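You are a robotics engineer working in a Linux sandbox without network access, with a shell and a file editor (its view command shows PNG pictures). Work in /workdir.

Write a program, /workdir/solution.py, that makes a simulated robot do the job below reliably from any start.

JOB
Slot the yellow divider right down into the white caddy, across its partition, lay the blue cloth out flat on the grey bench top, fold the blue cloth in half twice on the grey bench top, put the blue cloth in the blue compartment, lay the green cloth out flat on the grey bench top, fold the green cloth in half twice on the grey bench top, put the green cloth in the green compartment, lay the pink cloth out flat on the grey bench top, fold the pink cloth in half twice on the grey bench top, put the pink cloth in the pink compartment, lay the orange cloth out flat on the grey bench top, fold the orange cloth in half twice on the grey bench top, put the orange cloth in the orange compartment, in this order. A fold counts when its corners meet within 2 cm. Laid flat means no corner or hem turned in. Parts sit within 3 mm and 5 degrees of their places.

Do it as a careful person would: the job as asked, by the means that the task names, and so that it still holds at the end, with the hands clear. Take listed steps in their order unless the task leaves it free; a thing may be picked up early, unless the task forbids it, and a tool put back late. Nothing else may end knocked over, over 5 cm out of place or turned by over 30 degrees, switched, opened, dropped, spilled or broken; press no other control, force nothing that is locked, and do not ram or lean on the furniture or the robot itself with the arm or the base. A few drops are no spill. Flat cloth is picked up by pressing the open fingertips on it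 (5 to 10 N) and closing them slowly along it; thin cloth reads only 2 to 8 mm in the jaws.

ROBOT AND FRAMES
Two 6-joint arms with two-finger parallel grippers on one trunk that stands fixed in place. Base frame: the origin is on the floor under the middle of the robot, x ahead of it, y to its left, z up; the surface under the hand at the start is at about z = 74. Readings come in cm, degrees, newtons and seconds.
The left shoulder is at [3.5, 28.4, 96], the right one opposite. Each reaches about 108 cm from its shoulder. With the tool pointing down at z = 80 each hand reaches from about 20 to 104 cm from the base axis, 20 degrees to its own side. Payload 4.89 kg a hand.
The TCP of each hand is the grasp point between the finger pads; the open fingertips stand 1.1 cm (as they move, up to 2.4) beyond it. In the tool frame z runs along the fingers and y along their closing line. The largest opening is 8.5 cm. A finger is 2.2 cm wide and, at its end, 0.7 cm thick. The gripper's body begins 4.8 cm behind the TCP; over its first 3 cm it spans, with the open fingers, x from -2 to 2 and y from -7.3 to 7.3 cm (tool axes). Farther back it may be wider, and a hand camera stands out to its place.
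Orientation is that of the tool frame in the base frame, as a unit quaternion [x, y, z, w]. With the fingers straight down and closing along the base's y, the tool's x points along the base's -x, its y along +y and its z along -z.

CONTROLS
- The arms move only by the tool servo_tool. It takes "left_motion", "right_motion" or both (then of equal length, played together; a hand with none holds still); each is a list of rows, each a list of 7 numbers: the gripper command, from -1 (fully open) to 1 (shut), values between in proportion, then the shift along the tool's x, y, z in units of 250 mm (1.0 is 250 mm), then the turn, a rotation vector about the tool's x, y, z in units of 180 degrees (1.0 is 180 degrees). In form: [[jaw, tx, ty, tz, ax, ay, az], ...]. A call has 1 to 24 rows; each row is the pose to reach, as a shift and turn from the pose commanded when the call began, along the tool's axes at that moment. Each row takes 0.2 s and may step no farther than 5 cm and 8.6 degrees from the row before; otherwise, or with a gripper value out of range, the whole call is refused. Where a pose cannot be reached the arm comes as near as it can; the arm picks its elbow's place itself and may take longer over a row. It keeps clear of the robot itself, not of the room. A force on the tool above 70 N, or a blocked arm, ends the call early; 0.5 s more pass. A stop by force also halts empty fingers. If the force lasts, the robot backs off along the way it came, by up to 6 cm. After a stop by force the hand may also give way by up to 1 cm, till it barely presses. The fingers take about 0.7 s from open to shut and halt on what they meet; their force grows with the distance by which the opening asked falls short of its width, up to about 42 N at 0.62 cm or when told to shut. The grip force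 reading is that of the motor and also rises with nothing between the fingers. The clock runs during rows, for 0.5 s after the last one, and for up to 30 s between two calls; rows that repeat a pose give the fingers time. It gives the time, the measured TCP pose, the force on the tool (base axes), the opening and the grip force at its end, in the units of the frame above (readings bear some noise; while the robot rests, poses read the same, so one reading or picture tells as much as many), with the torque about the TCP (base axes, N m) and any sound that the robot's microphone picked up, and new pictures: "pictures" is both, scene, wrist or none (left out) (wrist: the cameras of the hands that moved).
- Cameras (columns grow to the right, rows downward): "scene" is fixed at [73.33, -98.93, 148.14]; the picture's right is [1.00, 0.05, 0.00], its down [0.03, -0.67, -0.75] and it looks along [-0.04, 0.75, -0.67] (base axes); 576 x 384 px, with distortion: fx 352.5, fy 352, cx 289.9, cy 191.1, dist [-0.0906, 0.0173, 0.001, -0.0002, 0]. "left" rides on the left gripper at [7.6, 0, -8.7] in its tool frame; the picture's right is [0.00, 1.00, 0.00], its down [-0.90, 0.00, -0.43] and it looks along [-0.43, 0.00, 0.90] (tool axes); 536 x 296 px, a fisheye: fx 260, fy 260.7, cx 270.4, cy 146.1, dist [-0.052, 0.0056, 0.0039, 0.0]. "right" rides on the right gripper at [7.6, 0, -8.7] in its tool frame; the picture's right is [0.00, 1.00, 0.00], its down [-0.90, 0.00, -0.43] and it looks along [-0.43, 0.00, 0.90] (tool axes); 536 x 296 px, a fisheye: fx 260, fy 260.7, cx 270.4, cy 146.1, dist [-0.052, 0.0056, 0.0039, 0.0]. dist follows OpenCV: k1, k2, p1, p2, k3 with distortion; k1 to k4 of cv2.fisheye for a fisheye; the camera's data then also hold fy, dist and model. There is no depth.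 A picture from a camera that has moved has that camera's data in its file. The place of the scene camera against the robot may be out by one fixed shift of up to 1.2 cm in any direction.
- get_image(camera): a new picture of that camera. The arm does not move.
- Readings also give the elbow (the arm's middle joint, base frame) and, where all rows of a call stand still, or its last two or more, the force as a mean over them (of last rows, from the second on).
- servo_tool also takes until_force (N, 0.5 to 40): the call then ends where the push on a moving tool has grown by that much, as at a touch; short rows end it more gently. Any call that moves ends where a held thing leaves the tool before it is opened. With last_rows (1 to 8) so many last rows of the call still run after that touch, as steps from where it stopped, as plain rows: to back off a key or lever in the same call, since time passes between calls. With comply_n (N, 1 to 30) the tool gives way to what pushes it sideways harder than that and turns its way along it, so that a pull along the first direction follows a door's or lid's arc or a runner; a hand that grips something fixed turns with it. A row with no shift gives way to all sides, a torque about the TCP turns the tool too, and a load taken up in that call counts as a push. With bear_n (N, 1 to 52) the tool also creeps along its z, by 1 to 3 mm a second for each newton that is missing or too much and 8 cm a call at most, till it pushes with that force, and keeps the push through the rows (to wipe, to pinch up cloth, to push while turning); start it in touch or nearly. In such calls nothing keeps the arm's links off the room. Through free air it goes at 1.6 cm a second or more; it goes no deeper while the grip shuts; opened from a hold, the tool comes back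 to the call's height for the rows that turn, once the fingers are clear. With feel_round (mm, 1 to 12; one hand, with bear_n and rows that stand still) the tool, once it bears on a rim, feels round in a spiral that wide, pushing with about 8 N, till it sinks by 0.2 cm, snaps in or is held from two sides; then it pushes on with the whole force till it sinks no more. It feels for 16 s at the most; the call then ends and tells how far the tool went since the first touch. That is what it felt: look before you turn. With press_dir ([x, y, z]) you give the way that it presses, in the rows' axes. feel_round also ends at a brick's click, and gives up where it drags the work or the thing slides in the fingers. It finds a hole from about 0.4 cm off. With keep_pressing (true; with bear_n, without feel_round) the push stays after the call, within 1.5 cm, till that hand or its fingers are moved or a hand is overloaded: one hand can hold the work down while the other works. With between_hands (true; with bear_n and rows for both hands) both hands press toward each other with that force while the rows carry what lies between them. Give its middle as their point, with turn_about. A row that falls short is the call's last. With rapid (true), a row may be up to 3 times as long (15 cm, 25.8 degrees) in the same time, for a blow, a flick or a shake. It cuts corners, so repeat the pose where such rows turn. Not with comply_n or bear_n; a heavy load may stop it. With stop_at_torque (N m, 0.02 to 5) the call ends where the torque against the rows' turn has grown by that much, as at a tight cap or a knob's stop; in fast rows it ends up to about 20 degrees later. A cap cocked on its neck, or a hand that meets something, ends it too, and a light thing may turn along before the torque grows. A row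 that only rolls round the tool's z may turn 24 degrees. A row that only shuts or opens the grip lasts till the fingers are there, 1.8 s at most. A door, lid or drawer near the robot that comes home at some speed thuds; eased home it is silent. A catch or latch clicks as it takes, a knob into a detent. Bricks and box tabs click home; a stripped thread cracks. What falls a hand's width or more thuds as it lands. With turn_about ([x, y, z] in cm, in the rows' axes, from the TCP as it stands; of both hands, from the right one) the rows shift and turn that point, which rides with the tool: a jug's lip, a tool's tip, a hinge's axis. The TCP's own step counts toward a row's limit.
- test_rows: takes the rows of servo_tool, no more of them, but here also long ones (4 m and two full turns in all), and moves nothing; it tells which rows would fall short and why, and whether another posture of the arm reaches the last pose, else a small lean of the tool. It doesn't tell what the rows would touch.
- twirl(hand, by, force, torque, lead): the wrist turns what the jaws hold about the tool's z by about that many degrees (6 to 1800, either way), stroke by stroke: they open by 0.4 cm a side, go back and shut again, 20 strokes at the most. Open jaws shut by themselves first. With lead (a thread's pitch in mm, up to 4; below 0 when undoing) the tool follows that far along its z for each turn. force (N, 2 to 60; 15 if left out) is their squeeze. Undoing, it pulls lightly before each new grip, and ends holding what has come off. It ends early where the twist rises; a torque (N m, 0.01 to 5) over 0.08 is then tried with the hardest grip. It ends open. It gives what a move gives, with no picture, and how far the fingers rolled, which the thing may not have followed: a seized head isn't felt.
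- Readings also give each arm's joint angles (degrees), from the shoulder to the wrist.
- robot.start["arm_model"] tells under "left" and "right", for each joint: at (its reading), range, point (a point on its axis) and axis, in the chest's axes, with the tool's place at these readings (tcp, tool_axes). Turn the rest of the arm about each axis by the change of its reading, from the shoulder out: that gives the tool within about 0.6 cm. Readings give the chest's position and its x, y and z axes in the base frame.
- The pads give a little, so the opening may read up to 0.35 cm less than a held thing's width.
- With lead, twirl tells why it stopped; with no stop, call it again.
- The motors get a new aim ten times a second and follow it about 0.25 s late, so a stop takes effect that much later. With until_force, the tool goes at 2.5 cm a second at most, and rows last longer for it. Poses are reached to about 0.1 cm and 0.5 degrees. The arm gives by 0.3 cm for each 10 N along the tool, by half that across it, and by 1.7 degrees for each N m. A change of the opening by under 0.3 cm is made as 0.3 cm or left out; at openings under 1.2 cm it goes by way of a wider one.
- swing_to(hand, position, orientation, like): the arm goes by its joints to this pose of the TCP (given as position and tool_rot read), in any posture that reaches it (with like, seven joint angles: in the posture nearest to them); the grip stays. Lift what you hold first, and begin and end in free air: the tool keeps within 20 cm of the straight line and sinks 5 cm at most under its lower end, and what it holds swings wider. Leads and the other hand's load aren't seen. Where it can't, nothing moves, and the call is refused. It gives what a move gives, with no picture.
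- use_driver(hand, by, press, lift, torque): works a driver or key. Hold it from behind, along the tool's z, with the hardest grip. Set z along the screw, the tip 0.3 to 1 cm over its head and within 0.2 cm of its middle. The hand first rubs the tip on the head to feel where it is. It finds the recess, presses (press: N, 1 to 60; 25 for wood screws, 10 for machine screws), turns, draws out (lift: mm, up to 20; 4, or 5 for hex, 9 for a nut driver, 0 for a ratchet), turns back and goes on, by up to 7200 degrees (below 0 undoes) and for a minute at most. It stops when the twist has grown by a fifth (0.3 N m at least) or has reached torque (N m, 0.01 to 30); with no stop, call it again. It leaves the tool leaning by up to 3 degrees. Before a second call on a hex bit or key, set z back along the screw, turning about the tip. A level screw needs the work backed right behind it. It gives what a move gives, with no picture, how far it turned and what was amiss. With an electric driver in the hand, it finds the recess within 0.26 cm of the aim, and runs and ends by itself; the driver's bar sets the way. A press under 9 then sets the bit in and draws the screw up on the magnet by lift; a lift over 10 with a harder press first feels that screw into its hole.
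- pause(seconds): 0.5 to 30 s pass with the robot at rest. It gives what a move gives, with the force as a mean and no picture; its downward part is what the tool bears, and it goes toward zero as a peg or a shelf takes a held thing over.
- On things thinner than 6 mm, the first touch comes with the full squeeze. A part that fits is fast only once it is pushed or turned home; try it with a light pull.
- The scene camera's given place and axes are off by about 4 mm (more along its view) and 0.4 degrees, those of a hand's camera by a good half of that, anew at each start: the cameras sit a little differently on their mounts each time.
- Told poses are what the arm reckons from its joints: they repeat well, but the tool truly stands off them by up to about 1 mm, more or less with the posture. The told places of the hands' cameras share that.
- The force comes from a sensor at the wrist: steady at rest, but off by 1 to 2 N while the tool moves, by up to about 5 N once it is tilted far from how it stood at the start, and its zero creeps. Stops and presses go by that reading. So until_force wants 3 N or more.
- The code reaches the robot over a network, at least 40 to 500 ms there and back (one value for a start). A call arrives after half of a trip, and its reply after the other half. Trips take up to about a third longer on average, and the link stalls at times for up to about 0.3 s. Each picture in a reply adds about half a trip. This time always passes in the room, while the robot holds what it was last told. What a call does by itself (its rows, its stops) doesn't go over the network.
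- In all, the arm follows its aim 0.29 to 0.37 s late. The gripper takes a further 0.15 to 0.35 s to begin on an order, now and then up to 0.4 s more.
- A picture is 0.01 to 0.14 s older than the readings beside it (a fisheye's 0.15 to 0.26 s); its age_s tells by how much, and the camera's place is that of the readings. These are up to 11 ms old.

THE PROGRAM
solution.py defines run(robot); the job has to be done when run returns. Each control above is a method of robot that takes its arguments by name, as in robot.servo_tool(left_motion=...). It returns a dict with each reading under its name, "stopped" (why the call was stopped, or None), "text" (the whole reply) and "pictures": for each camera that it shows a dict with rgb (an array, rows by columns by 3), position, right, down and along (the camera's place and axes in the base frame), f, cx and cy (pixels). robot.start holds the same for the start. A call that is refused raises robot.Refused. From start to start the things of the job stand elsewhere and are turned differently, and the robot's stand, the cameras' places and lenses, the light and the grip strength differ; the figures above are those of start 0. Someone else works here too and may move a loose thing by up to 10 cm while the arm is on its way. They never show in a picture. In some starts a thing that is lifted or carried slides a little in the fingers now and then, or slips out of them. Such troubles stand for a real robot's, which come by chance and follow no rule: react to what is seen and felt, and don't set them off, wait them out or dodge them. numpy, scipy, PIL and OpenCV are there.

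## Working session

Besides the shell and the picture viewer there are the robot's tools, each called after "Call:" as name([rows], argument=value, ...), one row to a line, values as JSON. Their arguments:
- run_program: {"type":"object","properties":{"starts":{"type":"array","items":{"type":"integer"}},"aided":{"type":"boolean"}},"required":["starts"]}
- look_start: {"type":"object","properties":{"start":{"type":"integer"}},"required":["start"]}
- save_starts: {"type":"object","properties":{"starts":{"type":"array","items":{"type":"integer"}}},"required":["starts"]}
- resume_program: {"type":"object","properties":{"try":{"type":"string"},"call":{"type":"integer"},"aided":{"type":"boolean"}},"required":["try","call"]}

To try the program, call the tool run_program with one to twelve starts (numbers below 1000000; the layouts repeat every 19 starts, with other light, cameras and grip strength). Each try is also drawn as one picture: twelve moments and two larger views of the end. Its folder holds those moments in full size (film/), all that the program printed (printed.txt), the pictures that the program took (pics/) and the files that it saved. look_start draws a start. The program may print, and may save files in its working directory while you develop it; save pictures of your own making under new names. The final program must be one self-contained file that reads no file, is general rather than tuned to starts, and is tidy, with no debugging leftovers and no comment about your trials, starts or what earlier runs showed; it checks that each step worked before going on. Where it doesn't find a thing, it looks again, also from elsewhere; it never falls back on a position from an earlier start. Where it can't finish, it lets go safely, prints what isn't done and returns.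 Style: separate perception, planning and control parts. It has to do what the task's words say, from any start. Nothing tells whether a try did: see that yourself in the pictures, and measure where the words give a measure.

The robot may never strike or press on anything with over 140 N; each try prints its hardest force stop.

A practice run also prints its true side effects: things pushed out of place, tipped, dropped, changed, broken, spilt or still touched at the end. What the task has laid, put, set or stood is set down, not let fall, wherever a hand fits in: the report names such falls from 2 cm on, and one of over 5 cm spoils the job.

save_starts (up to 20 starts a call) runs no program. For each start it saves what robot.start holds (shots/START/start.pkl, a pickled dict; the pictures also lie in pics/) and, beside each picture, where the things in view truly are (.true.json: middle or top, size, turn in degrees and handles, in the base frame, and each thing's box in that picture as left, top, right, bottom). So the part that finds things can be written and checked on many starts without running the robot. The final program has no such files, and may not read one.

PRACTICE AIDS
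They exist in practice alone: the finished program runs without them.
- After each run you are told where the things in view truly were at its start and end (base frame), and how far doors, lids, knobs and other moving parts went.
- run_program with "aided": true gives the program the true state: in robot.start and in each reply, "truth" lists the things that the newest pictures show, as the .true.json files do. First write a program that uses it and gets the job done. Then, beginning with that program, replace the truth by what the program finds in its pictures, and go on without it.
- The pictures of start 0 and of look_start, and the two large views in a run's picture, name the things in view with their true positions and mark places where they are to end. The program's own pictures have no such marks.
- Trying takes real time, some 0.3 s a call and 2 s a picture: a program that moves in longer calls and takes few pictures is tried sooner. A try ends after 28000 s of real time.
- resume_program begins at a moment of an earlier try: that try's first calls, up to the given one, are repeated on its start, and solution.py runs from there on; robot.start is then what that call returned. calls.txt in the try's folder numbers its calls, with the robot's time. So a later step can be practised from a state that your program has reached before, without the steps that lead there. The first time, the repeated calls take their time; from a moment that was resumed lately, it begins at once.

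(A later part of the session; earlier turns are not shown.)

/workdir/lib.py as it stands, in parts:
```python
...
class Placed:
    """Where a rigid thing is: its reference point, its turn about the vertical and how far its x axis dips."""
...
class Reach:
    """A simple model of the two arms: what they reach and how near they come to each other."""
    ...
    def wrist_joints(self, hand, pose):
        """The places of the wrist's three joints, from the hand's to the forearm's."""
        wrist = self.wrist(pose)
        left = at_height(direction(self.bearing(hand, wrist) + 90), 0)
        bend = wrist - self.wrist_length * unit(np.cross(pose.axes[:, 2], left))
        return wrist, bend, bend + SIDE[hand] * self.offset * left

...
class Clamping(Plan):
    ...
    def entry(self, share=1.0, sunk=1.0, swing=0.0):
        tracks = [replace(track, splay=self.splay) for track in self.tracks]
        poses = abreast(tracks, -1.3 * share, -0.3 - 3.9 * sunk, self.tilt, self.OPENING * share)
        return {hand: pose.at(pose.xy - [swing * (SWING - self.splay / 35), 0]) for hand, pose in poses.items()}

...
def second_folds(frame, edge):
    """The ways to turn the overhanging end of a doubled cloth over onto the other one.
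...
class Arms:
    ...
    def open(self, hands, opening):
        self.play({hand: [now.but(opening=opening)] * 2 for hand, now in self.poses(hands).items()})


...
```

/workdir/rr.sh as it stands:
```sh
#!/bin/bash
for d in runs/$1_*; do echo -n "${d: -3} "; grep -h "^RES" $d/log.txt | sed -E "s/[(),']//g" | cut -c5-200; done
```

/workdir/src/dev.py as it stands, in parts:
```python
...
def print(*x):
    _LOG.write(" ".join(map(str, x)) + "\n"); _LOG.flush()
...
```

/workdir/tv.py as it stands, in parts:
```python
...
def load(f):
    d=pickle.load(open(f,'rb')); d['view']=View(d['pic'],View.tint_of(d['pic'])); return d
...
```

Call:
run_program(starts=[209,229,211,212,213,215,216,218,220,222,226,227], aided=true)

```text
start 209: the program ran to its end; ended at 253 s after 106 calls; force stops 0; side effects: none; picture: runs/045_start209/film.png
truly, at the start (base frame, cm): yellow divider middle [64.0, -21.0, 77.2], turned -90.0 degrees; blue cloth middle [54.8, 20.2, 75.8], its own corners [[59.8, 21.9, 74.1], [52.1, 24.3, 74.1], [45.1, 11.2, 74.3], [65.0, 14.9, 74.1]], 36% lying open; grey bench top top [70.0, -12.7, 74.0], turned -90.0 degrees; blue compartment top [55.6, -33.6, 74.4], turned -90.0 degrees; green cloth middle [74.4, 30.7, 75.7], its own corners [[78.0, 31.1, 74.1], [74.8, 24.8, 74.1], [80.7, 28.3, 77.3], [77.4, 41.4, 74.1]], 24% lying open; green compartment top [55.6, -50.4, 74.4], turned -90.0 degrees; pink cloth middle [86.8, 13.5, 75.4], its own corners [[82.6, 21.9, 74.1], [83.2, 12.2, 74.1], [92.4, 2.2, 74.1], [97.4, 11.3, 74.5]], 29% lying open; pink compartment top [72.4, -33.6, 74.4], turned -90.0 degrees; orange cloth middle [86.2, -12.5, 75.5], its own corners [[84.2, -3.5, 74.1], [90.4, -11.4, 74.1], [91.0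, -22.7, 74.5], [74.4, -9.6, 74.1]], 38% lying open; orange compartment top [72.4, -50.4, 74.4], turned -90.0 degrees; white cloth caddy middle [64.0, -42.0, 76.0], turned -90.0 degrees; divider stand middle [64.0, -21.0, 75.1], turned -90.0 degrees
truly, at the end (base frame, cm): yellow divider middle [64.2, -41.9, 77.0], turned -90.0 degrees; blue cloth middle [56.5, -31.9, 75.1], its own corners [[50.8, -26.6, 75.4], [50.4, -27.1, 74.5], [49.8, -27.1, 74.8], [50.4, -26.8, 75.0]], 25% lying open; grey bench top top [70.0, -12.7, 74.0], turned -90.0 degrees; blue compartment top [55.7, -33.6, 74.4], turned -90.0 degrees; green cloth middle [74.4, 30.7, 75.7], its own corners [[78.0, 31.1, 74.1], [74.8, 24.8, 74.1], [80.7, 28.3, 77.3], [77.4, 41.4, 74.1]], 24% lying open; green compartment top [55.7, -50.4, 74.4], turned -90.0 degrees; pink cloth middle [86.8, 13.5, 75.3], its own corners [[82.6, 21.9, 74.1], [83.2, 12.2, 74.1], [92.4, 2.2, 74.1], [97.4, 11.3, 74.5]], 29% lying open; pink compartment top [72.5, -33.5, 74.4], turned -90.0 degrees; orange cloth middle [86.2, -12.5, 75.5], its own corners [[84.2, -3.4, 74.1], [90.4, -11.4, 74.1], [91.0, -22.7, 74.5], [74.5, -9.6, 74.1]], 38% lying open; orange compartment top [72.5, -50.3, 74.4], turned -90.0 degrees; white cloth caddy middle [64.1, -42.0, 76.0], turned -90.0 degrees; divider stand middle [64.0, -21.0, 75.1], turned -90.0 degrees

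start 229: the program ran to its end; ended at 288 s after 106 calls; force stops 0; side effects: none; picture: runs/045_start229/film.png
truly, at the start (base frame, cm): yellow divider middle [64.0, -16.0, 77.2], turned -90.0 degrees; blue cloth middle [54.8, 25.2, 75.8], its own corners [[59.8, 26.9, 74.1], [52.1, 29.3, 74.1], [45.1, 16.2, 74.3], [65.0, 19.9, 74.1]], 36% lying open; grey bench top top [70.0, -7.7, 74.0], turned -90.0 degrees; blue compartment top [55.6, -28.6, 74.4], turned -90.0 degrees; green cloth middle [74.2, 36.4, 75.7], its own corners [[77.2, 35.9, 74.1], [71.4, 27.7, 76.2], [79.7, 33.1, 78.0], [76.8, 47.6, 74.1]], 25% lying open; green compartment top [55.6, -45.4, 74.4], turned -90.0 degrees; pink cloth middle [90.0, 17.8, 75.4], its own corners [[85.2, 23.8, 74.1], [84.4, 16.0, 74.1], [97.6, 8.1, 74.1], [98.3, 11.3, 74.2]], 26% lying open; pink compartment top [72.4, -28.6, 74.4], turned -90.0 degrees; orange cloth middle [86.2, -7.5, 75.5], its own corners [[84.2, 1.5, 74.1], [90.4, -6.4, 74.1], [91.0, -17.7, 74.5], [74.4, -4.6, 74.1]], 38% lying open; orange compartment top [72.4, -45.4, 74.4], turned -90.0 degrees; divider stand middle [64.0, -16.0, 75.1], turned -90.0 degrees; white cloth caddy middle [64.0, -37.0, 76.0], turned -90.0 degrees
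truly, at the end (base frame, cm): yellow divider middle [64.2, -37.0, 77.0], turned -90.0 degrees; blue cloth middle [55.6, -28.4, 74.8], its own corners [[49.7, -22.6, 75.5], [49.5, -22.2, 74.9], [49.3, -22.3, 75.0], [49.4, -22.8, 75.2]], 26% lying open; grey bench top top [70.0, -7.7, 74.0], turned -90.0 degrees; blue compartment top [55.7, -28.6, 74.4], turned -90.0 degrees; green cloth middle [74.2, 36.4, 75.7], its own corners [[77.2, 35.9, 74.1], [71.4, 27.7, 76.2], [79.7, 33.1, 78.0], [76.8, 47.6, 74.1]], 25% lying open; green compartment top [55.8, -45.4, 74.4], turned -90.0 degrees; pink cloth middle [90.0, 17.8, 75.4], its own corners [[85.2, 23.8, 74.1], [84.4, 16.0, 74.1], [97.6, 8.1, 74.1], [98.3, 11.3, 74.2]], 26% lying open; pink compartment top [72.5, -28.6, 74.4], turned -90.0 degrees; orange cloth middle [86.2, -7.5, 75.5], its own corners [[84.2, 1.6, 74.1], [90.4, -6.4, 74.1], [91.0, -17.7, 74.5], [74.5, -4.6, 74.1]], 38% lying open; orange compartment top [72.6, -45.4, 74.4], turned -90.0 degrees; white cloth caddy middle [64.1, -37.0, 76.0], turned -90.0 degrees; divider stand middle [64.0, -16.0, 75.1], turned -90.0 degrees

start 211: the program ran to its end; ended at 266 s after 107 calls; force stops 0; side effects: none; picture: runs/045_start211/film.png
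truly, at the start (base frame, cm): yellow divider middle [59.0, -21.0, 77.2], turned -90.0 degrees; blue cloth middle [49.8, 20.2, 75.8], its own corners [[54.8, 21.9, 74.1], [47.1, 24.3, 74.1], [40.1, 11.2, 74.3], [60.0, 14.9, 74.1]], 36% lying open; grey bench top top [65.0, -12.7, 74.0], turned -90.0 degrees; blue compartment top [50.6, -33.6, 74.4], turned -90.0 degrees; green cloth middle [69.5, 30.8, 75.8], its own corners [[71.9, 30.5, 74.1], [69.9, 24.2, 74.3], [74.8, 31.1, 78.0], [73.6, 40.7, 74.1]], 22% lying open; green compartment top [50.6, -50.4, 74.4], turned -90.0 degrees; pink cloth middle [82.7, 11.2, 75.4], its own corners [[78.9, 18.0, 74.1], [79.5, 10.2, 74.1], [89.2, -0.3, 74.1], [80.2, 9.1, 75.0]], 22% lying open; pink compartment top [67.4, -33.6, 74.4], turned -90.0 degrees; orange cloth middle [81.2, -12.5, 75.5], its own corners [[79.2, -3.5, 74.1], [85.4, -11.4, 74.1], [86.0, -22.7, 74.5], [69.4, -9.6, 74.1]], 38% lying open; orange compartment top [67.4, -50.4, 74.4], turned -90.0 degrees; divider stand middle [59.0, -21.0, 75.1], turned -90.0 degrees; white cloth caddy middle [59.0, -42.0, 76.0], turned -90.0 degrees
truly, at the end (base frame, cm): yellow divider middle [58.6, -42.6, 77.0], turned -90.0 degrees; blue cloth middle [50.0, -51.4, 74.8], its own corners [[44.5, -57.5, 75.4], [43.9, -57.4, 74.8], [43.8, -57.7, 74.9], [44.8, -57.9, 75.1]], 27% lying open; grey bench top top [65.0, -12.7, 74.0], turned -90.0 degrees; blue compartment top [50.1, -34.3, 74.4], turned -90.0 degrees; green cloth middle [69.5, 30.8, 75.8], its own corners [[71.9, 30.5, 74.1], [69.9, 24.2, 74.3], [74.8, 31.1, 78.0], [73.6, 40.7, 74.1]], 22% lying open; green compartment top [50.2, -51.1, 74.4], turned -90.0 degrees; pink cloth middle [82.7, 11.2,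 75.4], its own corners [[78.9, 18.0, 74.1], [79.5, 10.2, 74.1], [89.2, -0.3, 74.1], [80.3, 9.1, 75.0]], 22% lying open; pink compartment top [66.9, -34.1, 74.4], turned -90.0 degrees; orange cloth middle [81.2, -12.5, 75.5], its own corners [[79.2, -3.4, 74.1], [85.4, -11.4, 74.1], [86.0, -22.7, 74.5], [69.5, -9.6, 74.1]], 38% lying open; orange compartment top [67.0, -50.9, 74.4], turned -90.0 degrees; white cloth caddy middle [58.5, -42.6, 76.0], turned -90.0 degrees; divider stand middle [59.0, -21.0, 75.1], turned -90.0 degrees

start 212: the program ran to its end; ended at 214 s after 79 calls; force stops 0; side effects: none; picture: runs/045_start212/film.png
truly, at the start (base frame, cm): yellow divider middle [49.0, -21.0, 77.2], turned -90.0 degrees; blue cloth middle [39.7, 20.2, 75.8], its own corners [[44.8, 21.9, 74.1], [37.1, 24.3, 74.1], [30.1, 11.2, 74.3], [50.0, 14.9, 74.1]], 36% lying open; grey bench top top [55.0, -12.7, 74.0], turned -90.0 degrees; blue compartment top [40.6, -33.6, 74.4], turned -90.0 degrees; green cloth middle [60.5, 28.4, 75.6], its own corners [[64.4, 20.8, 74.1], [68.2, 32.6, 75.7], [51.0, 37.6, 74.1], [49.9, 19.9, 76.7]], 46% lying open; green compartment top [40.6, -50.4, 74.4], turned -90.0 degrees; pink cloth middle [67.0, 11.4, 75.5], its own corners [[63.3, 19.5, 74.1], [63.6, 12.1, 74.1], [72.3, -0.1, 74.1], [75.3, 4.7, 74.8]], 24% lying open; pink compartment top [57.4, -33.6, 74.4], turned -90.0 degrees; orange cloth middle [71.2, -12.5, 75.5], its own corners [[69.2, -3.4, 74.1], [75.4, -11.4, 74.1], [76.0, -22.7, 74.5], [59.4, -9.6, 74.1]], 38% lying open; orange compartment top [57.4, -50.4, 74.4], turned -90.0 degrees; white cloth caddy middle [49.0, -42.0, 76.0], turned -90.0 degrees; divider stand middle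 [49.0, -21.0, 75.1], turned -90.0 degrees
truly, at the end (base frame, cm): yellow divider middle [49.2, -42.0, 77.0], turned -90.0 degrees; blue cloth middle [37.7, 0.0, 74.1], its own corners [[25.1, -5.7, 72.6], [50.2, -5.8, 74.7], [50.0, -5.6, 74.8], [24.8, -5.5, 73.6]], 50% lying open; grey bench top top [55.0, -12.7, 74.0], turned -90.0 degrees; blue compartment top [40.7, -33.7, 74.4], turned -90.0 degrees; green cloth middle [60.5, 28.4, 75.6], its own corners [[64.4, 20.8, 74.1], [68.2, 32.6, 75.7], [51.0, 37.6, 74.1], [49.9, 19.8, 76.7]], 46% lying open; green compartment top [40.8, -50.5, 74.4], turned -90.0 degrees; pink cloth middle [67.0, 11.3, 75.4], its own corners [[63.3, 19.5, 74.1], [63.6, 12.1, 74.1], [72.2, -0.1, 74.1], [74.9, 3.9, 74.7]], 24% lying open; pink compartment top [57.5, -33.6, 74.4], turned -90.0 degrees; orange cloth middle [71.2, -12.5, 75.5], its own corners [[69.2, -3.4, 74.1], [75.4, -11.4, 74.1], [76.0, -22.7, 74.5], [59.5, -9.5, 74.1]], 38% lying open; orange compartment top [57.6, -50.4, 74.4], turned -90.0 degrees; divider stand middle [49.0, -21.0, 75.1], turned -90.0 degrees; white cloth caddy middle [49.1, -42.1, 76.0], turned -90.0 degrees

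start 213: the program ran to its end; ended at 232 s after 99 calls; force stops 0; side effects: none; picture: runs/045_start213/film.png
truly, at the start (base frame, cm): yellow divider middle [54.0, -21.0, 77.2], turned -90.0 degrees; blue cloth middle [44.7, 20.2, 75.8], its own corners [[49.8, 21.9, 74.1], [42.1, 24.3, 74.1], [35.1, 11.2, 74.3], [55.0, 14.9, 74.1]], 36% lying open; grey bench top top [60.0, -12.7, 74.0], turned -90.0 degrees; blue compartment top [45.6, -33.6, 74.4], turned -90.0 degrees; green cloth middle [64.0, 30.7, 75.8], its own corners [[67.1, 31.2, 74.1], [64.9, 24.2, 74.1], [69.5, 27.5, 77.5], [69.0, 39.3, 74.1]], 23% lying open; green compartment top [45.6, -50.4, 74.4], turned -90.0 degrees; pink cloth middle [78.2, 12.8, 75.4], its own corners [[73.9, 19.5, 74.1], [71.7, 11.4, 74.1], [84.6, 2.1, 74.1], [87.1, 7.4, 74.5]], 29% lying open; pink compartment top [62.4, -33.6, 74.4], turned -90.0 degrees; orange cloth middle [76.2, -12.5, 75.5], its own corners [[74.2, -3.4, 74.1], [80.4, -11.4, 74.1], [81.0, -22.7, 74.5], [64.4, -9.6, 74.1]], 38% lying open; orange compartment top [62.4, -50.4, 74.4], turned -90.0 degrees; white cloth caddy middle [54.0, -42.0, 76.0], turned -90.0 degrees; divider stand middle [54.0, -21.0, 75.1], turned -90.0 degrees
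truly, at the end (base frame, cm): yellow divider middle [54.1, -41.9, 77.0], turned -90.0 degrees; blue cloth middle [36.3, 13.6, 74.3], its own corners [[30.2, 7.6, 74.6], [30.7, 7.7, 73.4], [30.6, 7.5, 73.4], [30.4, 7.4, 74.4]], 26% lying open; grey bench top top [60.0, -12.7, 74.0], turned -90.0 degrees; blue compartment top [45.7, -33.5, 74.4], turned -90.0 degrees; green cloth middle [64.0, 30.7, 75.8], its own corners [[67.1, 31.2, 74.1], [64.9, 24.2, 74.1], [69.5, 27.5, 77.5], [69.0, 39.3, 74.1]], 23% lying open; green compartment top [45.7, -50.3, 74.4], turned -90.0 degrees; pink cloth middle [78.3, 12.8, 75.3], its own corners [[73.9, 19.5, 74.1], [71.7, 11.5, 74.1], [84.6, 2.1, 74.1], [87.2, 7.4, 74.5]], 29% lying open; pink compartment top [62.5, -33.5, 74.4], turned -90.0 degrees; orange cloth middle [76.2, -12.5, 75.5], its own corners [[74.2, -3.4, 74.1], [80.4, -11.4, 74.1], [81.0, -22.7, 74.5], [64.5, -9.5, 74.1]], 38% lying open; orange compartment top [62.5, -50.3, 74.4], turned -90.0 degrees; divider stand middle [54.0, -21.0, 75.1], turned -90.0 degrees

start 215: the program ran to its end; ended at 257 s after 103 calls; force stops 0; side effects: cloth blue is still touched; picture: runs/045_start215/film.png
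truly, at the start (base frame, cm): yellow divider middle [64.0, -11.0, 77.2], turned -90.0 degrees; blue cloth middle [54.8, 30.2, 75.8], its own corners [[59.8, 31.9, 74.1], [52.1, 34.3, 74.1], [45.1, 21.2, 74.3], [65.0, 24.9, 74.1]], 36% lying open; grey bench top top [70.0, -2.7, 74.0], turned -90.0 degrees; blue compartment top [55.6, -23.6, 74.4], turned -90.0 degrees; green cloth middle [74.6, 41.8, 75.8], its own corners [[77.4, 41.0, 74.1], [74.8, 34.7, 75.9], [80.1, 39.5, 77.0], [76.5, 53.4, 74.1]], 23% lying open; green compartment top [55.6, -40.4, 74.4], turned -90.0 degrees; pink cloth middle [87.3, 23.2, 75.5], its own corners [[83.5, 29.7, 74.1], [82.3, 21.4, 74.1], [92.1, 11.0, 74.1], [97.1, 23.5, 74.5]], 30% lying open; pink compartment top [72.4, -23.6, 74.4], turned -90.0 degrees; orange cloth middle [86.2, -2.5, 75.5], its own corners [[84.2, 6.5, 74.1], [90.4, -1.4, 74.1], [91.0, -12.7, 74.5], [74.4, 0.4, 74.1]], 38% lying open; orange compartment top [72.4, -40.4, 74.4], turned -90.0 degrees; divider stand middle [64.0, -11.0, 75.1], turned -90.0 degrees; white cloth caddy middle [64.0, -32.0, 76.0], turned -90.0 degrees
truly, at the end (base frame, cm): yellow divider middle [64.2, -32.2, 77.0], turned -90.0 degrees; blue cloth middle [52.9, 17.8, 74.1], its own corners [[40.3, 12.0, 72.5], [65.2, 11.8, 74.8], [65.4, 11.4, 74.9], [40.3, 12.1, 74.4]], 50% lying open; grey bench top top [70.0, -2.7, 74.0], turned -90.0 degrees; blue compartment top [55.7, -23.8, 74.4], turned -90.0 degrees; green cloth middle [74.6, 41.8, 75.8], its own corners [[77.4, 41.0, 74.1], [74.8, 34.7, 75.9], [80.1, 39.5, 77.0], [76.5, 53.4, 74.1]], 23% lying open; green compartment top [55.7, -40.6, 74.4], turned -90.0 degrees; pink cloth middle [87.3, 23.2, 75.5], its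 own corners [[83.5, 29.7, 74.1], [82.3, 21.4, 74.1], [92.1, 11.0, 74.1], [97.1, 23.5, 74.5]], 30% lying open; pink compartment top [72.5, -23.8, 74.4], turned -90.0 degrees; orange cloth middle [86.2, -2.5, 75.5], its own corners [[84.2, 6.6, 74.1], [90.4, -1.4, 74.1], [91.0, -12.7, 74.5], [74.5, 0.4, 74.1]], 38% lying open; orange compartment top [72.5, -40.6, 74.4], turned -90.0 degrees; divider stand middle [64.0, -11.4, 75.1], turned -90.0 degrees

start 216: the program ran to its end; ended at 259 s after 113 calls; force stops 0; side effects: none; picture: runs/045_start216/film.png
truly, at the start (base frame, cm): yellow divider middle [69.0, -21.0, 77.2], turned -90.0 degrees; blue cloth middle [59.8, 20.2, 75.8], its own corners [[64.8, 21.9, 74.1], [57.1, 24.3, 74.1], [50.1, 11.2, 74.3], [70.0, 14.9, 74.1]], 36% lying open; grey bench top top [75.0, -12.7, 74.0], turned -90.0 degrees; blue compartment top [60.6, -33.6, 74.4], turned -90.0 degrees; green cloth middle [78.9, 31.6, 75.9], its own corners [[82.5, 31.7, 74.1], [79.4, 25.6, 77.6], [84.2, 27.3, 76.5], [82.5, 41.9, 74.1]], 23% lying open; green compartment top [60.6, -50.4, 74.4], turned -90.0 degrees; pink cloth middle [89.5, 9.6, 75.3], its own corners [[85.5, 15.8, 74.3], [85.7, 7.3, 74.1], [94.9, -1.4, 74.1], [100.4, 7.4, 74.3]], 29% lying open; pink compartment top [77.4, -33.6, 74.4], turned -90.0 degrees; orange cloth middle [91.2, -12.5, 75.5], its own corners [[89.2, -3.5, 74.1], [95.4, -11.4, 74.1], [96.0, -22.7, 74.5], [79.4, -9.6, 74.1]], 38% lying open; orange compartment top [77.4, -50.4, 74.4], turned -90.0 degrees; white cloth caddy middle [69.0, -42.0, 76.0], turned -90.0 degrees; divider stand middle [69.0, -21.0, 75.1], turned -90.0 degrees
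truly, at the end (base frame, cm): yellow divider middle [69.1, -41.9, 77.0], turned -90.0 degrees; blue cloth middle [78.0, -31.6, 75.1], its own corners [[71.8, -27.1, 75.2], [71.6, -27.0, 74.5], [71.1, -27.3, 74.6], [71.5, -27.4, 75.1]], 24% lying open; grey bench top top [75.0, -12.7, 74.0], turned -90.0 degrees; blue compartment top [60.6, -33.6, 74.4], turned -90.0 degrees; green cloth middle [78.9, 31.6, 75.9], its own corners [[82.5, 31.7, 74.1], [79.4, 25.6, 77.6], [84.2, 27.3, 76.5], [82.5, 41.9, 74.1]], 23% lying open; green compartment top [60.6, -50.4, 74.4], turned -90.0 degrees; pink cloth middle [89.5, 9.6, 75.3], its own corners [[85.5, 15.8, 74.3], [85.7, 7.3, 74.1], [94.9, -1.4, 74.1], [100.4, 7.4, 74.3]], 30% lying open; pink compartment top [77.4, -33.5, 74.4], turned -90.0 degrees; orange cloth middle [91.2, -12.5, 75.5], its own corners [[89.2, -3.4, 74.1], [95.4, -11.4, 74.1], [96.0, -22.7, 74.5], [79.5, -9.6, 74.1]], 38% lying open; orange compartment top [77.4, -50.3, 74.4], turned -90.0 degrees; white cloth caddy middle [69.0, -42.0, 76.0], turned -90.0 degrees; divider stand middle [69.0, -20.9, 75.1], turned -90.0 degrees

start 218: the program ran to its end; ended at 230 s after 96 calls; force stops 0; side effects: none; picture: runs/045_start218/film.png
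truly, at the start (base frame, cm): yellow divider middle [54.0, -16.0, 77.2], turned -90.0 degrees; blue cloth middle [44.8, 25.2, 75.8], its own corners [[49.8, 26.9, 74.1], [42.1, 29.3, 74.1], [35.1, 16.2, 74.3], [55.0, 19.9, 74.1]], 36% lying open; grey bench top top [60.0, -7.7, 74.0], turned -90.0 degrees; blue compartment top [45.6, -28.6, 74.4], turned -90.0 degrees; green cloth middle [63.8, 36.5, 75.6], its own corners [[67.5, 36.3, 74.1], [65.3, 29.6, 74.3], [69.4, 35.0, 77.9], [67.6, 46.0, 74.1]], 23% lying open; green compartment top [45.6, -45.4, 74.4], turned -90.0 degrees; pink cloth middle [76.7, 16.8, 75.6], its own corners [[73.0, 23.8, 74.1], [71.7, 15.9, 74.1], [82.7, 5.8, 74.1], [85.5, 11.7, 75.4]], 24% lying open; pink compartment top [62.4, -28.6, 74.4], turned -90.0 degrees; orange cloth middle [76.2, -7.5, 75.5], its own corners [[74.2, 1.5, 74.1], [80.4, -6.4, 74.1], [81.0, -17.7, 74.5], [64.4, -4.6, 74.1]], 38% lying open; orange compartment top [62.4, -45.4, 74.4], turned -90.0 degrees; white cloth caddy middle [54.0, -37.0, 76.0], turned -90.0 degrees; divider stand middle [54.0, -16.0, 75.1], turned -90.0 degrees
truly, at the end (base frame, cm): yellow divider middle [54.1, -37.1, 77.0], turned -90.0 degrees; blue cloth middle [43.2, 1.9, 74.2], its own corners [[30.3, -3.8, 73.4], [55.7, -3.6, 74.9], [55.9, -3.7, 75.1], [30.8, -4.0, 75.5]], 50% lying open; grey bench top top [60.0, -7.7, 74.0], turned -90.0 degrees; blue compartment top [45.6, -28.7, 74.4], turned -90.0 degrees; green cloth middle [63.8, 36.5, 75.6], its own corners [[67.5, 36.3, 74.1], [65.3, 29.6, 74.3], [69.4, 35.0, 77.9], [67.6, 46.0, 74.1]], 23% lying open; green compartment top [45.6, -45.5, 74.4], turned -90.0 degrees; pink cloth middle [76.9, 16.9, 75.4], its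 own corners [[73.0, 23.7, 74.1], [71.4, 16.2, 74.1], [82.7, 5.8, 74.1], [85.8, 11.7, 75.2]], 25% lying open; pink compartment top [62.4, -28.7, 74.4], turned -90.0 degrees; orange cloth middle [76.2, -7.5, 75.5], its own corners [[74.2, 1.6, 74.1], [80.4, -6.4, 74.1], [81.0, -17.7, 74.5], [64.5, -4.6, 74.1]], 38% lying open; orange compartment top [62.4, -45.5, 74.4], turned -90.0 degrees; divider stand middle [54.0, -16.0, 75.1], turned -90.0 degrees; white cloth caddy middle [54.0, -37.1, 76.0], turned -90.0 degrees

start 220: the program ran to its end; ended at 241 s after 97 calls; force stops 0; side effects: none; picture: runs/045_start220/film.png
truly, at the start (base frame, cm): yellow divider middle [64.0, -26.0, 77.2], turned -90.0 degrees; blue cloth middle [54.7, 15.2, 75.8], its own corners [[59.8, 16.9, 74.1], [52.1, 19.4, 74.1], [45.1, 6.2, 74.3], [65.0, 9.9, 74.1]], 36% lying open; grey bench top top [70.0, -17.7, 74.0], turned -90.0 degrees; blue compartment top [55.6, -38.6, 74.4], turned -90.0 degrees; green cloth middle [74.5, 26.7, 75.8], its own corners [[77.3, 26.2, 74.1], [75.3, 19.3, 74.4], [79.8, 23.8, 78.0], [75.1, 38.8, 74.1]], 23% lying open; green compartment top [55.6, -55.4, 74.4], turned -90.0 degrees; pink cloth middle [85.3, 7.6, 75.2], its own corners [[81.3, 14.0, 74.1], [80.4, 6.9, 74.1], [90.2, -4.0, 74.1], [94.1, 2.7, 75.3]], 25% lying open; pink compartment top [72.4, -38.6, 74.4], turned -90.0 degrees; orange cloth middle [86.2, -17.5, 75.5], its own corners [[84.2, -8.4, 74.1], [90.4, -16.4, 74.1], [91.0, -27.7, 74.5], [74.4, -14.6, 74.1]], 38% lying open; orange compartment top [72.4, -55.4, 74.4], turned -90.0 degrees; divider stand middle [64.0, -26.0, 75.1], turned -90.0 degrees; white cloth caddy middle [64.0, -47.0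, 76.0], turned -90.0 degrees
truly, at the end (base frame, cm): yellow divider middle [64.1, -47.1, 77.0], turned -90.0 degrees; blue cloth middle [46.4, 17.7, 74.3], its own corners [[40.5, 11.6, 74.6], [41.0, 11.9, 73.8], [40.5, 11.6, 73.8], [40.6, 11.1, 74.2]], 27% lying open; grey bench top top [70.0, -17.7, 74.0], turned -90.0 degrees; blue compartment top [55.7, -38.8, 74.4], turned -90.0 degrees; green cloth middle [74.5, 26.7, 75.8], its own corners [[77.3, 26.2, 74.1], [75.3, 19.3, 74.4], [79.8, 23.8, 78.0], [75.1, 38.8, 74.1]], 23% lying open; green compartment top [55.7, -55.6, 74.4], turned -90.0 degrees; pink cloth middle [85.3, 7.6, 75.2], its own corners [[81.3, 14.0, 74.1], [80.3, 7.0, 74.1], [90.2, -4.0, 74.1], [94.0, 2.5, 75.3]], 25% lying open; pink compartment top [72.5, -38.7, 74.4], turned -90.0 degrees; orange cloth middle [86.2, -17.5, 75.5], its own corners [[84.2, -8.4, 74.1], [90.4, -16.4, 74.1], [91.0, -27.7, 74.5], [74.5, -14.5, 74.1]], 38% lying open; orange compartment top [72.5, -55.5, 74.4], turned -90.0 degrees

start 222: the program ran to its end; ended at 448 s after 168 calls; force stops 0; side effects: none; picture: runs/045_start222/film.png
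truly, at the start (base frame, cm): yellow divider middle [69.0, -16.0, 77.2], turned -90.0 degrees; blue cloth middle [59.7, 25.2, 75.8], its own corners [[64.8, 26.9, 74.1], [57.1, 29.4, 74.1], [50.1, 16.2, 74.3], [70.0, 19.9, 74.1]], 36% lying open; grey bench top top [75.0, -7.7, 74.0], turned -90.0 degrees; blue compartment top [60.6, -28.6, 74.4], turned -90.0 degrees; green cloth middle [78.7, 36.3, 75.7], its own corners [[82.2, 36.0, 74.1], [80.5, 29.7, 74.4], [83.6, 34.7, 79.4], [82.6, 47.0, 74.1]], 27% lying open; green compartment top [60.6, -45.4, 74.4], turned -90.0 degrees; pink cloth middle [92.3, 18.5, 75.3], its own corners [[86.2, 22.8, 74.3], [85.2, 16.6, 74.1], [100.9, 10.0, 74.1], [101.8, 12.9, 74.2]], 27% lying open; pink compartment top [77.4, -28.6, 74.4], turned -90.0 degrees; orange cloth middle [91.2, -7.5, 75.5], its own corners [[89.2, 1.6, 74.1], [95.4, -6.4, 74.1], [96.0, -17.7, 74.5], [79.4, -4.6, 74.1]], 38% lying open; orange compartment top [77.4, -45.4, 74.4], turned -90.0 degrees; white cloth caddy middle [69.0, -37.0, 76.0], turned -90.0 degrees; divider stand middle [69.0, -16.0, 75.1], turned -90.0 degrees
truly, at the end (base frame, cm): yellow divider middle [69.8, -36.0, 77.0], turned -92.0 degrees; blue cloth middle [61.8, -26.7, 74.8], its own corners [[55.8, -20.7, 75.2], [55.5, -20.7, 74.5], [55.6, -20.8, 74.7], [55.5, -20.6, 74.9]], 27% lying open; grey bench top top [75.0, -7.7, 74.0], turned -90.0 degrees; blue compartment top [61.6, -27.4, 74.4], turned -92.0 degrees; green cloth middle [78.7, 36.3, 75.7], its own corners [[82.2, 36.0, 74.1], [80.5, 29.7, 74.4], [83.6, 34.7, 79.4], [82.6, 47.0, 74.1]], 27% lying open; green compartment top [61.1, -44.2, 74.4], turned -92.0 degrees; pink cloth middle [92.3, 18.5, 75.3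], its own corners [[86.2, 22.8, 74.3], [85.2, 16.6, 74.1], [100.9, 10.0, 74.1], [101.8, 12.9, 74.2]], 27% lying open; pink compartment top [78.4, -28.0, 74.4], turned -92.0 degrees; orange cloth middle [91.2, -7.5, 75.5], its own corners [[89.2, 1.6, 74.1], [95.4, -6.4, 74.1], [96.0, -17.7, 74.5], [79.5, -4.5, 74.1]], 38% lying open; orange compartment top [77.9, -44.8, 74.4], turned -92.0 degrees; white cloth caddy middle [69.7, -36.1, 76.0], turned -92.0 degrees; divider stand middle [69.0, -15.3, 75.1], turned -90.0 degrees

start 226: the program ran to its end; ended at 249 s after 94 calls; force stops 0; side effects: none; picture: runs/045_start226/film.png
truly, at the start (base frame, cm): yellow divider middle [54.0, -26.0, 77.2], turned -90.0 degrees; blue cloth middle [44.8, 15.2, 75.8], its own corners [[49.8, 16.9, 74.1], [42.1, 19.3, 74.1], [35.1, 6.2, 74.3], [55.0, 9.9, 74.1]], 36% lying open; grey bench top top [60.0, -17.7, 74.0], turned -90.0 degrees; blue compartment top [45.6, -38.6, 74.4], turned -90.0 degrees; green cloth middle [70.9, 23.4, 75.6], its own corners [[75.9, 22.5, 74.1], [68.7, 16.3, 74.1], [75.5, 20.4, 76.1], [79.1, 30.3, 74.1]], 25% lying open; green compartment top [45.6, -55.4, 74.4], turned -90.0 degrees; pink cloth middle [74.9, 4.0, 75.2], its own corners [[70.5, 10.0, 74.2], [66.8, 4.4, 74.1], [80.3, -7.6, 74.3], [82.1, -4.0, 74.2]], 28% lying open; pink compartment top [62.4, -38.6, 74.4], turned -90.0 degrees; orange cloth middle [76.2, -17.5, 75.5], its own corners [[74.2, -8.5, 74.1], [80.4, -16.4, 74.1], [81.0, -27.7, 74.5], [64.4, -14.6, 74.1]], 38% lying open; orange compartment top [62.4, -55.4, 74.4], turned -90.0 degrees; white cloth caddy middle [54.0, -47.0, 76.0], turned -90.0 degrees; divider stand middle [54.0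, -26.0, 75.1], turned -90.0 degrees
truly, at the end (base frame, cm): yellow divider middle [54.1, -47.1, 77.0], turned -90.0 degrees; blue cloth middle [36.3, 13.6, 74.3], its own corners [[30.4, 7.7, 74.6], [30.7, 7.7, 73.5], [30.5, 7.5, 73.5], [30.3, 7.5, 74.2]], 26% lying open; grey bench top top [60.0, -17.7, 74.0], turned -90.0 degrees; blue compartment top [45.6, -38.7, 74.4], turned -90.0 degrees; green cloth middle [70.9, 23.4, 75.6], its own corners [[75.9, 22.5, 74.1], [68.7, 16.3, 74.1], [75.5, 20.4, 76.1], [79.1, 30.3, 74.1]], 25% lying open; green compartment top [45.6, -55.5, 74.4], turned -90.0 degrees; pink cloth middle [74.9, 4.0, 75.1], its own corners [[70.5, 10.0, 74.2], [66.8, 4.5, 74.1], [80.3, -7.6, 74.3], [82.1, -4.0, 74.2]], 28% lying open; pink compartment top [62.4, -38.7, 74.4], turned -90.0 degrees; orange cloth middle [76.2, -17.5, 75.5], its own corners [[74.2, -8.5, 74.1], [80.4, -16.4, 74.1], [81.0, -27.7, 74.5], [64.5, -14.6, 74.1]], 38% lying open; orange compartment top [62.4, -55.5, 74.4], turned -90.0 degrees; divider stand middle [54.0, -26.2, 75.1], turned -90.0 degrees

start 227: the program ran to its end; ended at 205 s after 78 calls; force stops 0; side effects: none; picture: runs/045_start227/film.png
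truly, at the start (base frame, cm): yellow divider middle [69.0, -31.0, 77.2], turned -90.0 degrees; blue cloth middle [59.8, 10.2, 75.8], its own corners [[64.8, 11.9, 74.1], [57.1, 14.4, 74.1], [50.1, 1.2, 74.3], [70.0, 4.9, 74.1]], 36% lying open; grey bench top top [75.0, -22.7, 74.0], turned -90.0 degrees; blue compartment top [60.6, -43.6, 74.4], turned -90.0 degrees; green cloth middle [78.9, 21.3, 75.7], its own corners [[82.6, 21.0, 74.1], [79.7, 14.3, 74.1], [84.7, 22.3, 79.0], [82.0, 32.5, 74.1]], 26% lying open; green compartment top [60.6, -60.4, 74.4], turned -90.0 degrees; pink cloth middle [90.8, 3.2, 75.5], its own corners [[84.7, 9.0, 74.5], [80.3, 3.9, 74.1], [98.4, -5.8, 74.1], [101.1, 4.2, 74.3]], 35% lying open; pink compartment top [77.4, -43.6, 74.4], turned -90.0 degrees; orange cloth middle [91.2, -22.5, 75.5], its own corners [[89.2, -13.4, 74.1], [95.4, -21.4, 74.1], [96.0, -32.7, 74.5], [79.5, -19.6, 74.1]], 38% lying open; orange compartment top [77.4, -60.4, 74.4], turned -90.0 degrees; divider stand middle [69.0, -31.0, 75.1], turned -90.0 degrees; white cloth caddy middle [69.0, -52.0, 76.0], turned -90.0 degrees
truly, at the end (base frame, cm): yellow divider middle [69.1, -52.0, 77.0], turned -90.0 degrees; blue cloth middle [65.4, -0.4, 74.4], its own corners [[71.4, -6.3, 74.9], [70.6, -6.8, 74.2], [70.8, -7.2, 74.4], [71.5, -6.3, 74.5]], 26% lying open; grey bench top top [75.0, -22.7, 74.0], turned -90.0 degrees; blue compartment top [60.6, -43.6, 74.4], turned -90.0 degrees; green cloth middle [78.9, 21.3, 75.7], its own corners [[82.6, 21.0, 74.1], [79.7, 14.3, 74.1], [84.7, 22.3, 79.0], [82.0, 32.5, 74.1]], 26% lying open; green compartment top [60.6, -60.4, 74.4], turned -90.0 degrees; pink cloth middle [90.7, 3.3, 75.3], its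 own corners [[84.7, 9.0, 74.4], [79.3, 5.4, 74.1], [98.4, -5.8, 74.1], [101.1, 4.2, 74.3]], 35% lying open; pink compartment top [77.4, -43.6, 74.4], turned -90.0 degrees; orange cloth middle [91.2, -22.5, 75.5], its own corners [[89.2, -13.4, 74.1], [95.4, -21.4, 74.1], [96.0, -32.7, 74.5], [79.5, -19.5, 74.1]], 38% lying open; orange compartment top [77.4, -60.4, 74.4], turned -90.0 degrees; divider stand middle [69.0, -31.0, 75.1], turned -90.0 degrees
```

```bash
cd /workdir && ./rr.sh 045
```

```text
209 0 0 60 0 150
  slid 72 [-1.6 0.3 1.8] [-2.2 -0.2 -1.4] [22.8 0.0 0.8] [23.3 0.5 1.0]
  shut 76 0.29 [-1.6 -0.3 1.7] [-2.4 0.1 1.5] [22.7 0.0 0.8] [23.3 0.5 1.0]
FLIP 83 M 0.7 1.3 [0.4 0.1 0.7][0.0 0.2 -0.2] z[1.3 0.7 0.4 0.1] E-0.2 top 1.4
  slid 91 [-2.1 -0.1 -1.1] [-2.4 -0.2 -0.4] [-1.6 0.0 -1.6] [-1.6 -0.7 -1.3]
  shut 95 0.41 [-2.5 -0.3 1.7] [-2.5 -0.4 1.9] [-1.9 0.2 1.2] [-2.2 -0.5 1.8]
END 106 blue 12 60/0 162 0.41 M 1.1 1.3 [-0.2 0.1 0.6][0.6 0.3 -0.2] z[1.4 1.0 0.8 0.5] top 3.3 [-0.4 -1.8]
211 -5 0 60 0 150
  slid 72 [-1.7 0.6 1.4] [-2.3 0.3 -0.4] [23.0 0.0 1.0] [23.3 -0.3 1.7]
  shut 76 0.24 [-1.7 0.3 1.5] [-2.2 0.4 1.3] [23.0 0.0 1.0] [23.3 -0.3 1.7]
FLIP 83 M 0.7 1.0 [0.6 0.7 0.4][-0.2 -0.2 0.4] z[1.2 0.8 0.7 0.4] E-0.4 top 1.5
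  slid 92 [-1.9 -0.7 0.3] [-2.0 -0.6 0.5] [-2.0 0.0 -0.4] [-2.4 -0.5 -0.2]
  shut 96 0.44 [-1.7 -0.6 2.1] [-1.9 -0.6 2.2] [-1.9 0.0 1.5] [-2.3 -0.4 1.9]
END 107 green 38 60/0 -133 0.41 M 1.0 1.1 [-0.3 -0.3 0.3][0.5 1.0 0.1] z[1.4 1.1 0.9 0.8] top 1.9 [1.4 0.2]
212 -15 0 48 22 150
  slid 77 [-2.7 0.3 -0.4] [-2.4 0.1 -1.4] [22.7 0.0 0.7] [22.5 0.2 0.8]
he force on the tool changed by as much as was asked; the commanded pose now lies on the rows line as far along as the tool got 
213 -10 0 54 8 150
  slid 72 [-2.1 0.1 0.2] [-2.2 0.1 -1.2] [23.0 0.0 1.0] [23.2 -0.1 1.1]
  shut 76 0.28 [-1.9 0.3 2.1] [-2.3 0.5 1.9] [23.0 0.0 1.0] [23.1 -0.1 1.2]
FLIP 83 M 0.4 1.3 [0.2 0.4 0.2][0.1 -0.1 0.1] z[1.4 1.1 0.3 0.1] E-0.3 top 1.4
  slid 97 [-2.1 -0.3 0.4] [-2.3 -0.1 0.6] [-1.8 0.0 -0.6] [-1.9 -0.2 -0.6]
le: stopped in row 9 right hand: the arm was blocked forearm on something outside; the commanded pose is now the measured one 
215 0 10 60 0 140
  slid 100 [-2.1 0.3 0.4] [-2.1 0.2 -1.6] [22.7 0.0 0.8] [22.9 -0.4 0.9]
e: stopped in row 10 right hand: the arm was blocked forearm on something outside; the commanded pose is now the measured one 
216 5 0 60 0 150
  slid 79 [-2.0 0.5 1.1] [-2.3 0.1 -1.2] [23.0 0.0 0.9] [23.4 0.5 1.7]
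  shut 83 0.23 [-1.7 0.2 1.5] [-2.4 0.4 1.4] [23.0 0.0 0.9] [23.3 0.5 1.7]
FLIP 90 M 0.5 1.2 [0.5 0.2 0.5][-0.2 -0.1 -0.1] z[1.3 1.1 0.3 0.2] E-0.2 top 1.7
  slid 98 [-2.3 -0.2 0.2] [-2.2 -0.4 0.4] [-1.9 0.0 -0.9] [-1.9 -0.5 -0.7]
  shut 102 0.4 [-2.2 -0.2 1.9] [-2.2 -0.3 2.1] [-2.0 0.2 1.5] [-2.0 -0.3 1.8]
END 113 pink 12 60/0 162 0.4 M 0.7 0.9 [-0.2 -0.0 0.4][-0.0 -0.4 -0.4] z[1.2 1.1 0.6 0.5] top 3.3 [-0.1 -2.0]
218 -10 5 52 15 150
  slid 94 [-1.7 -0.4 1.5] [-2.2 -0.2 -0.6] [23.2 0.0 0.9] [23.4 -0.1 1.1]
he force on the tool changed by as much as was asked; the commanded pose now lies on the rows line as far along as the tool got 
220 0 -5 60 0 150
  slid 70 [-2.1 -0.3 0.1] [-2.2 -0.1 -1.1] [23.0 0.0 0.8] [23.2 -0.6 1.0]
  shut 74 0.23 [-2.1 -0.2 1.7] [-2.4 0.2 1.4] [23.0 0.0 0.8] [23.2 -0.6 1.0]
FLIP 81 M 1.0 1.2 [0.8 1.0 0.2][0.2 0.2 0.5] z[1.0 0.6 0.2 0.1] E-0.4 top 1.8
  slid 95 [-1.9 -0.8 0.2] [-2.0 -0.3 0.6] [-1.5 0.0 -0.2] [-2.0 -0.3 -0.2]
e: stopped in row 10 right hand: the arm was blocked forearm on something outside; the commanded pose is now the measured one 
222 5 5 60 0 150
  slid 134 [-2.2 -0.5 0.3] [-2.2 -0.3 -0.8] [23.3 0.0 1.0] [23.3 -0.5 1.3]
  shut 138 0.29 [-2.0 -0.3 1.8] [-2.1 -0.1 1.6] [23.3 0.0 1.0] [23.3 -0.5 1.3]
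FLIP 145 M 0.6 0.7 [0.1 0.3 0.0][0.3 0.5 0.3] z[0.9 0.7 0.5 0.3] E-0.2 top 1.4
  slid 153 [-2.3 -0.3 0.0] [-2.2 -0.1 0.2] [-1.7 0.0 -0.3] [-2.1 0.0 -0.3]
  shut 157 0.4 [-2.2 -0.3 2.2] [-2.2 -0.1 2.2] [-1.6 0.1 1.7] [-1.9 0.0 1.9]
END 168 blue 12 60/0 160 0.4 M 0.3 0.8 [-0.3 0.0 -0.1][0.1 0.1 -0.1] z[1.2 0.9 0.7 0.5] top 1.8 [0.0 -0.6]
226 -10 -5 54 8 150
  slid 72 [-1.6 -0.9 -0.5] [-1.8 -0.5 -1.7] [22.9 0.0 0.9] [23.0 -0.3 1.1]
  shut 76 0.22 [-1.5 -0.5 2.1] [-2.1 0.2 1.7] [22.9 0.0 0.9] [23.0 -0.3 1.1]
FLIP 83 M 0.3 1.1 [0.0 0.1 0.2][0.0 0.2 0.2] z[1.2 0.9 0.2 0.1] E-0.4 top 1.4
  slid 92 [-2.2 -0.2 0.2] [-2.1 0.0 0.6] [-1.8 0.0 -0.5] [-2.0 -0.2 -0.5]
e: stopped in row 10 right hand: the arm was blocked forearm on something outside; the commanded pose is now the measured one 
227 5 -10 60 0 150
  slid 67 [-1.6 0.1 1.6] [-2.1 -0.2 -0.7] [23.1 0.0 0.9] [23.3 -0.4 1.2]
  shut 71 0.23 [-1.9 0.4 1.5] [-2.4 0.6 1.3] [23.1 0.0 0.9] [23.3 -0.5 1.2]
FLIP 78 M 1.1 1.2 [0.8 0.9 0.2][-0.5 -0.5 0.4] z[0.9 0.5 0.4 0.2] E-0.2 top 1.7
de_out     raise Trouble"the arms cannot work at the benchs edge" <run_path>.Trouble: the arms cannot work at the benchs edge 
229 0 5 60 0 150
  slid 72 [-2.3 0.8 1.4] [-2.3 0.2 -1.4] [22.8 0.0 0.9] [23.0 -0.3 1.3]
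  shut 76 0.23 [-2.1 0.3 1.5] [-2.6 0.6 1.3] [22.8 0.0 0.9] [23.0 -0.3 1.3]
FLIP 83 M 0.5 0.7 [0.1 0.2 0.2][0.0 -0.1 0.4] z[1.1 0.9 0.7 0.4] E-0.5 top 1.4
  slid 91 [-1.9 -0.3 0.3] [-2.0 -0.1 0.5] [-1.9 0.0 -0.3] [-2.2 -0.3 -0.1]
  shut 95 0.44 [-1.8 -0.2 1.8] [-2.1 -0.1 1.9] [-1.8 0.1 1.4] [-2.2 -0.2 1.7]
END 106 blue 25 60/0 148 0.39 M 0.6 0.7 [-0.4 -0.2 0.1][-0.2 -0.6 -0.2] z[1.5 1.2 1.0 0.9] top 1.9 [0.2 -0.2]
```

```bash
cd /workdir && for s in 212 218 213 215 220 226; do echo $s; grep -E "^  #[0-9]+ [0-9]+s " runs/045_start$s/log.txt | tail -2 | cut -d'|' -f2- | cut -c1-150; done; echo; grep -E "SLOT|FELT|TRUE|another" runs/045_start222/log.txt | cut -c1-120;  grep -E "TRUE" runs/045_start211/log.txt; grep -E "^  #[0-9]+ [0-9]+s " runs/045_start211/log.txt | tail -5 | cut -d'|' -f2- | cut -c1-100; grep -h "PLAN.*clamp" runs/045_start2{15,20,09}/log.txt; cat > t28.py <<'E'
from lib import *
import pickle
np.set_printoptions(precision=1,suppress=True,linewidth=200)
R=Reach(pickle.load(open("shots/0/start.pkl","rb")))
for xe,y in ((32.5,14),(42.5,18),(42.5,10),(42.5,6),(42.5,0),(37.5,4),(47.5,4)):
    edge=Placed(np.array([xe,0,74.]),0.); f=np.array([[0,6.4],[0,-6.4],[25.5,-6.4],[25.5,6.4]])+[xe-2.3,y]; p=second_folds(f,edge)[0]
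    print(xe,y,*[j-[xe,0,74] for j in R.wrist_joints("right",p.entry()["right"])])
E
python3 t28.py
```

```text
212
 l [26.85, 8.11, 76.69] F[4.0, 1.2, -2.8] w6.2 g0.1 | r [27.07, -7.39, 76.66] F[-1.7, -3.7, 1.7] w6.12 g0.1
 l [26.21, 4.55, 74.07] F[1.3, 0.4, -0.4] w6.16 g0.1 | r [26.27, -3.85, 74.0] F[-2.2, -3.1, 1.8] w6.12 g0.1 >> ["stopped in row 10 (left hand): the fo
218
 l [31.5, 10.0, 76.77] F[0.2, 0.5, -0.4] w6.16 g0.1 | r [31.62, -5.92, 76.78] F[1.8, 0.0, -0.6] w6.2 g0.0
 l [31.3, 6.26, 74.01] F[-0.4, 0.5, 0.0] w6.16 g0.1 | r [31.28, -1.95, 73.93] F[1.5, 0.1, -0.5] w6.2 g0.0 >> ["stopped in row 10 (left hand): the forc
213
 r [30.58, 6.06, 76.44] F[-0.7, 0.5, 0.2] w7.41 g0.0
 r [30.6, 8.71, 75.03] F[-0.8, 1.0, 0.5] w7.41 g0.1 >> ['hardest press of base, trunk or arm so far: 62 N', 'stops so far: 1', 'stopped in row 9 (righ
215
 l [40.64, 26.2, 76.27] F[-1.9, 0.5, 0.6] w6.31 g0.0 | r [40.52, 9.98, 76.27] F[0.2, -4.0, -2.9] w6.4 g0.1
 l [40.91, 22.87, 74.3] F[-2.9, -0.2, 0.1] w6.31 g0.0 | r [40.0, 13.19, 75.41] F[-0.5, -3.8, -3.2] w6.4 g0.1 >> ['hardest press of base, trunk or arm 
220
 r [40.75, 9.63, 76.49] F[-0.3, -0.7, 1.2] w7.25 g0.0
 r [40.32, 12.87, 75.68] F[-0.5, -0.3, 1.4] w7.25 g0.1 >> ['hardest press of base, trunk or arm so far: 64 N', 'stops so far: 1', 'stopped in row 10 (
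226
 r [30.52, 5.55, 76.51] F[0.5, -0.3, -0.9] w7.25 g0.0
 r [30.06, 8.72, 75.89] F[0.1, -0.3, -0.7] w7.25 g0.1 >> ['hardest press of base, trunk or arm so far: 68 N', 'stops so far: 1', 'stopped in row 10 (r

VAR SLOT 1.95 67.0
The divider needs another go: it has not found its slot.
FELT None
TRUE yellow divider [68.9, -15.7, 77.2] -90.0 0
VAR SLOT 3.91 134.3
The divider needs another go: it has not found its slot.
FELT None
TRUE yellow divider [68.9, -15.5, 77.2] -90.0 0
VAR SLOT 0.17 215.6
FELT (array([ 69.7 , -35.94,  76.97]), 0.0)
TRUE yellow divider [69.8, -36.0, 77.0] -92.0 0
TRUE yellow divider [59.2, -41.9, 77.0] -90.0 0
 r [53.53, -47.31, 89.55] F[-1.1, -0.8, 1.1] w0.41 g29.3 >> ['hardest press of base, trunk or arm so
 r [46.99, -54.33, 78.61] F[-1.7, -0.9, 1.7] w0.41 g28.5 >> ['hardest press of base, trunk or arm so
 r [47.1, -54.27, 78.92] F[0.19, 1.58, 9.44] w2.28 g0.0 >> ['hardest press of base, trunk or arm so 
 r [44.42, -57.07, 82.55] F[-1.6, -0.9, 1.4] w2.4 g0.1 >> ['hardest press of base, trunk or arm so f
 r [55.35, -52.73, 93.67] F[-1.16, 0.18, -0.07] w8.52 g0.0 >> ['hardest press of base, trunk or arm 
PLAN 99 [('l', 41.1, 22.0, 5.6, -0.0), ('r', 41.1, 14.2, -7.8, 0.0)] | clamp60/0 y18 140
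PLAN 69 [('l', 41.1, 3.9, 6.0, 0.0), ('r', 41.2, -3.9, -7.4, 0.0)] | clamp60/0 y0 150
PLAN 94 [('r', 41.0, 13.7, -4.3, -0.0)] | clamp60/0 y18 to46
PLAN 71 [('l', 40.9, 3.9, 6.7, 0.0), ('r', 40.9, -3.9, -6.6, 0.0)] | clamp60/0 y0 150
PLAN 90 [('r', 40.8, -4.0, -5.1, -0.0)] | clamp60/0 y-0 to162
32.5 14 [ -3.9 -11.1  12. ] [ -9.5 -14.8   4.6] [ -2.1 -26.    4.6]
42.5 18 [-3.9 -7.1 12. ] [ -9.8 -10.6   4.8] [ -3.  -22.2   4.8]
42.5 10 [ -3.9 -15.1  12. ] [-11.2 -17.9   5.8] [ -6.4 -30.4   5.8]
42.5 6 [ -3.9 -19.1  12. ] [-12.  -21.3   6.6] [ -8.4 -34.3   6.6]
42.5 0 [ -3.9 -25.1  12. ] [-13.2 -26.1   8.6] [-11.8 -39.4   8.6]
37.5 4 [ -3.9 -21.1  12. ] [-12.1 -23.2   6.8] [ -8.8 -36.2   6.8]
47.5 4 [ -3.9 -21.1  12. ] [-12.6 -22.8   7.5] [-10.1 -36.    7.5]
```

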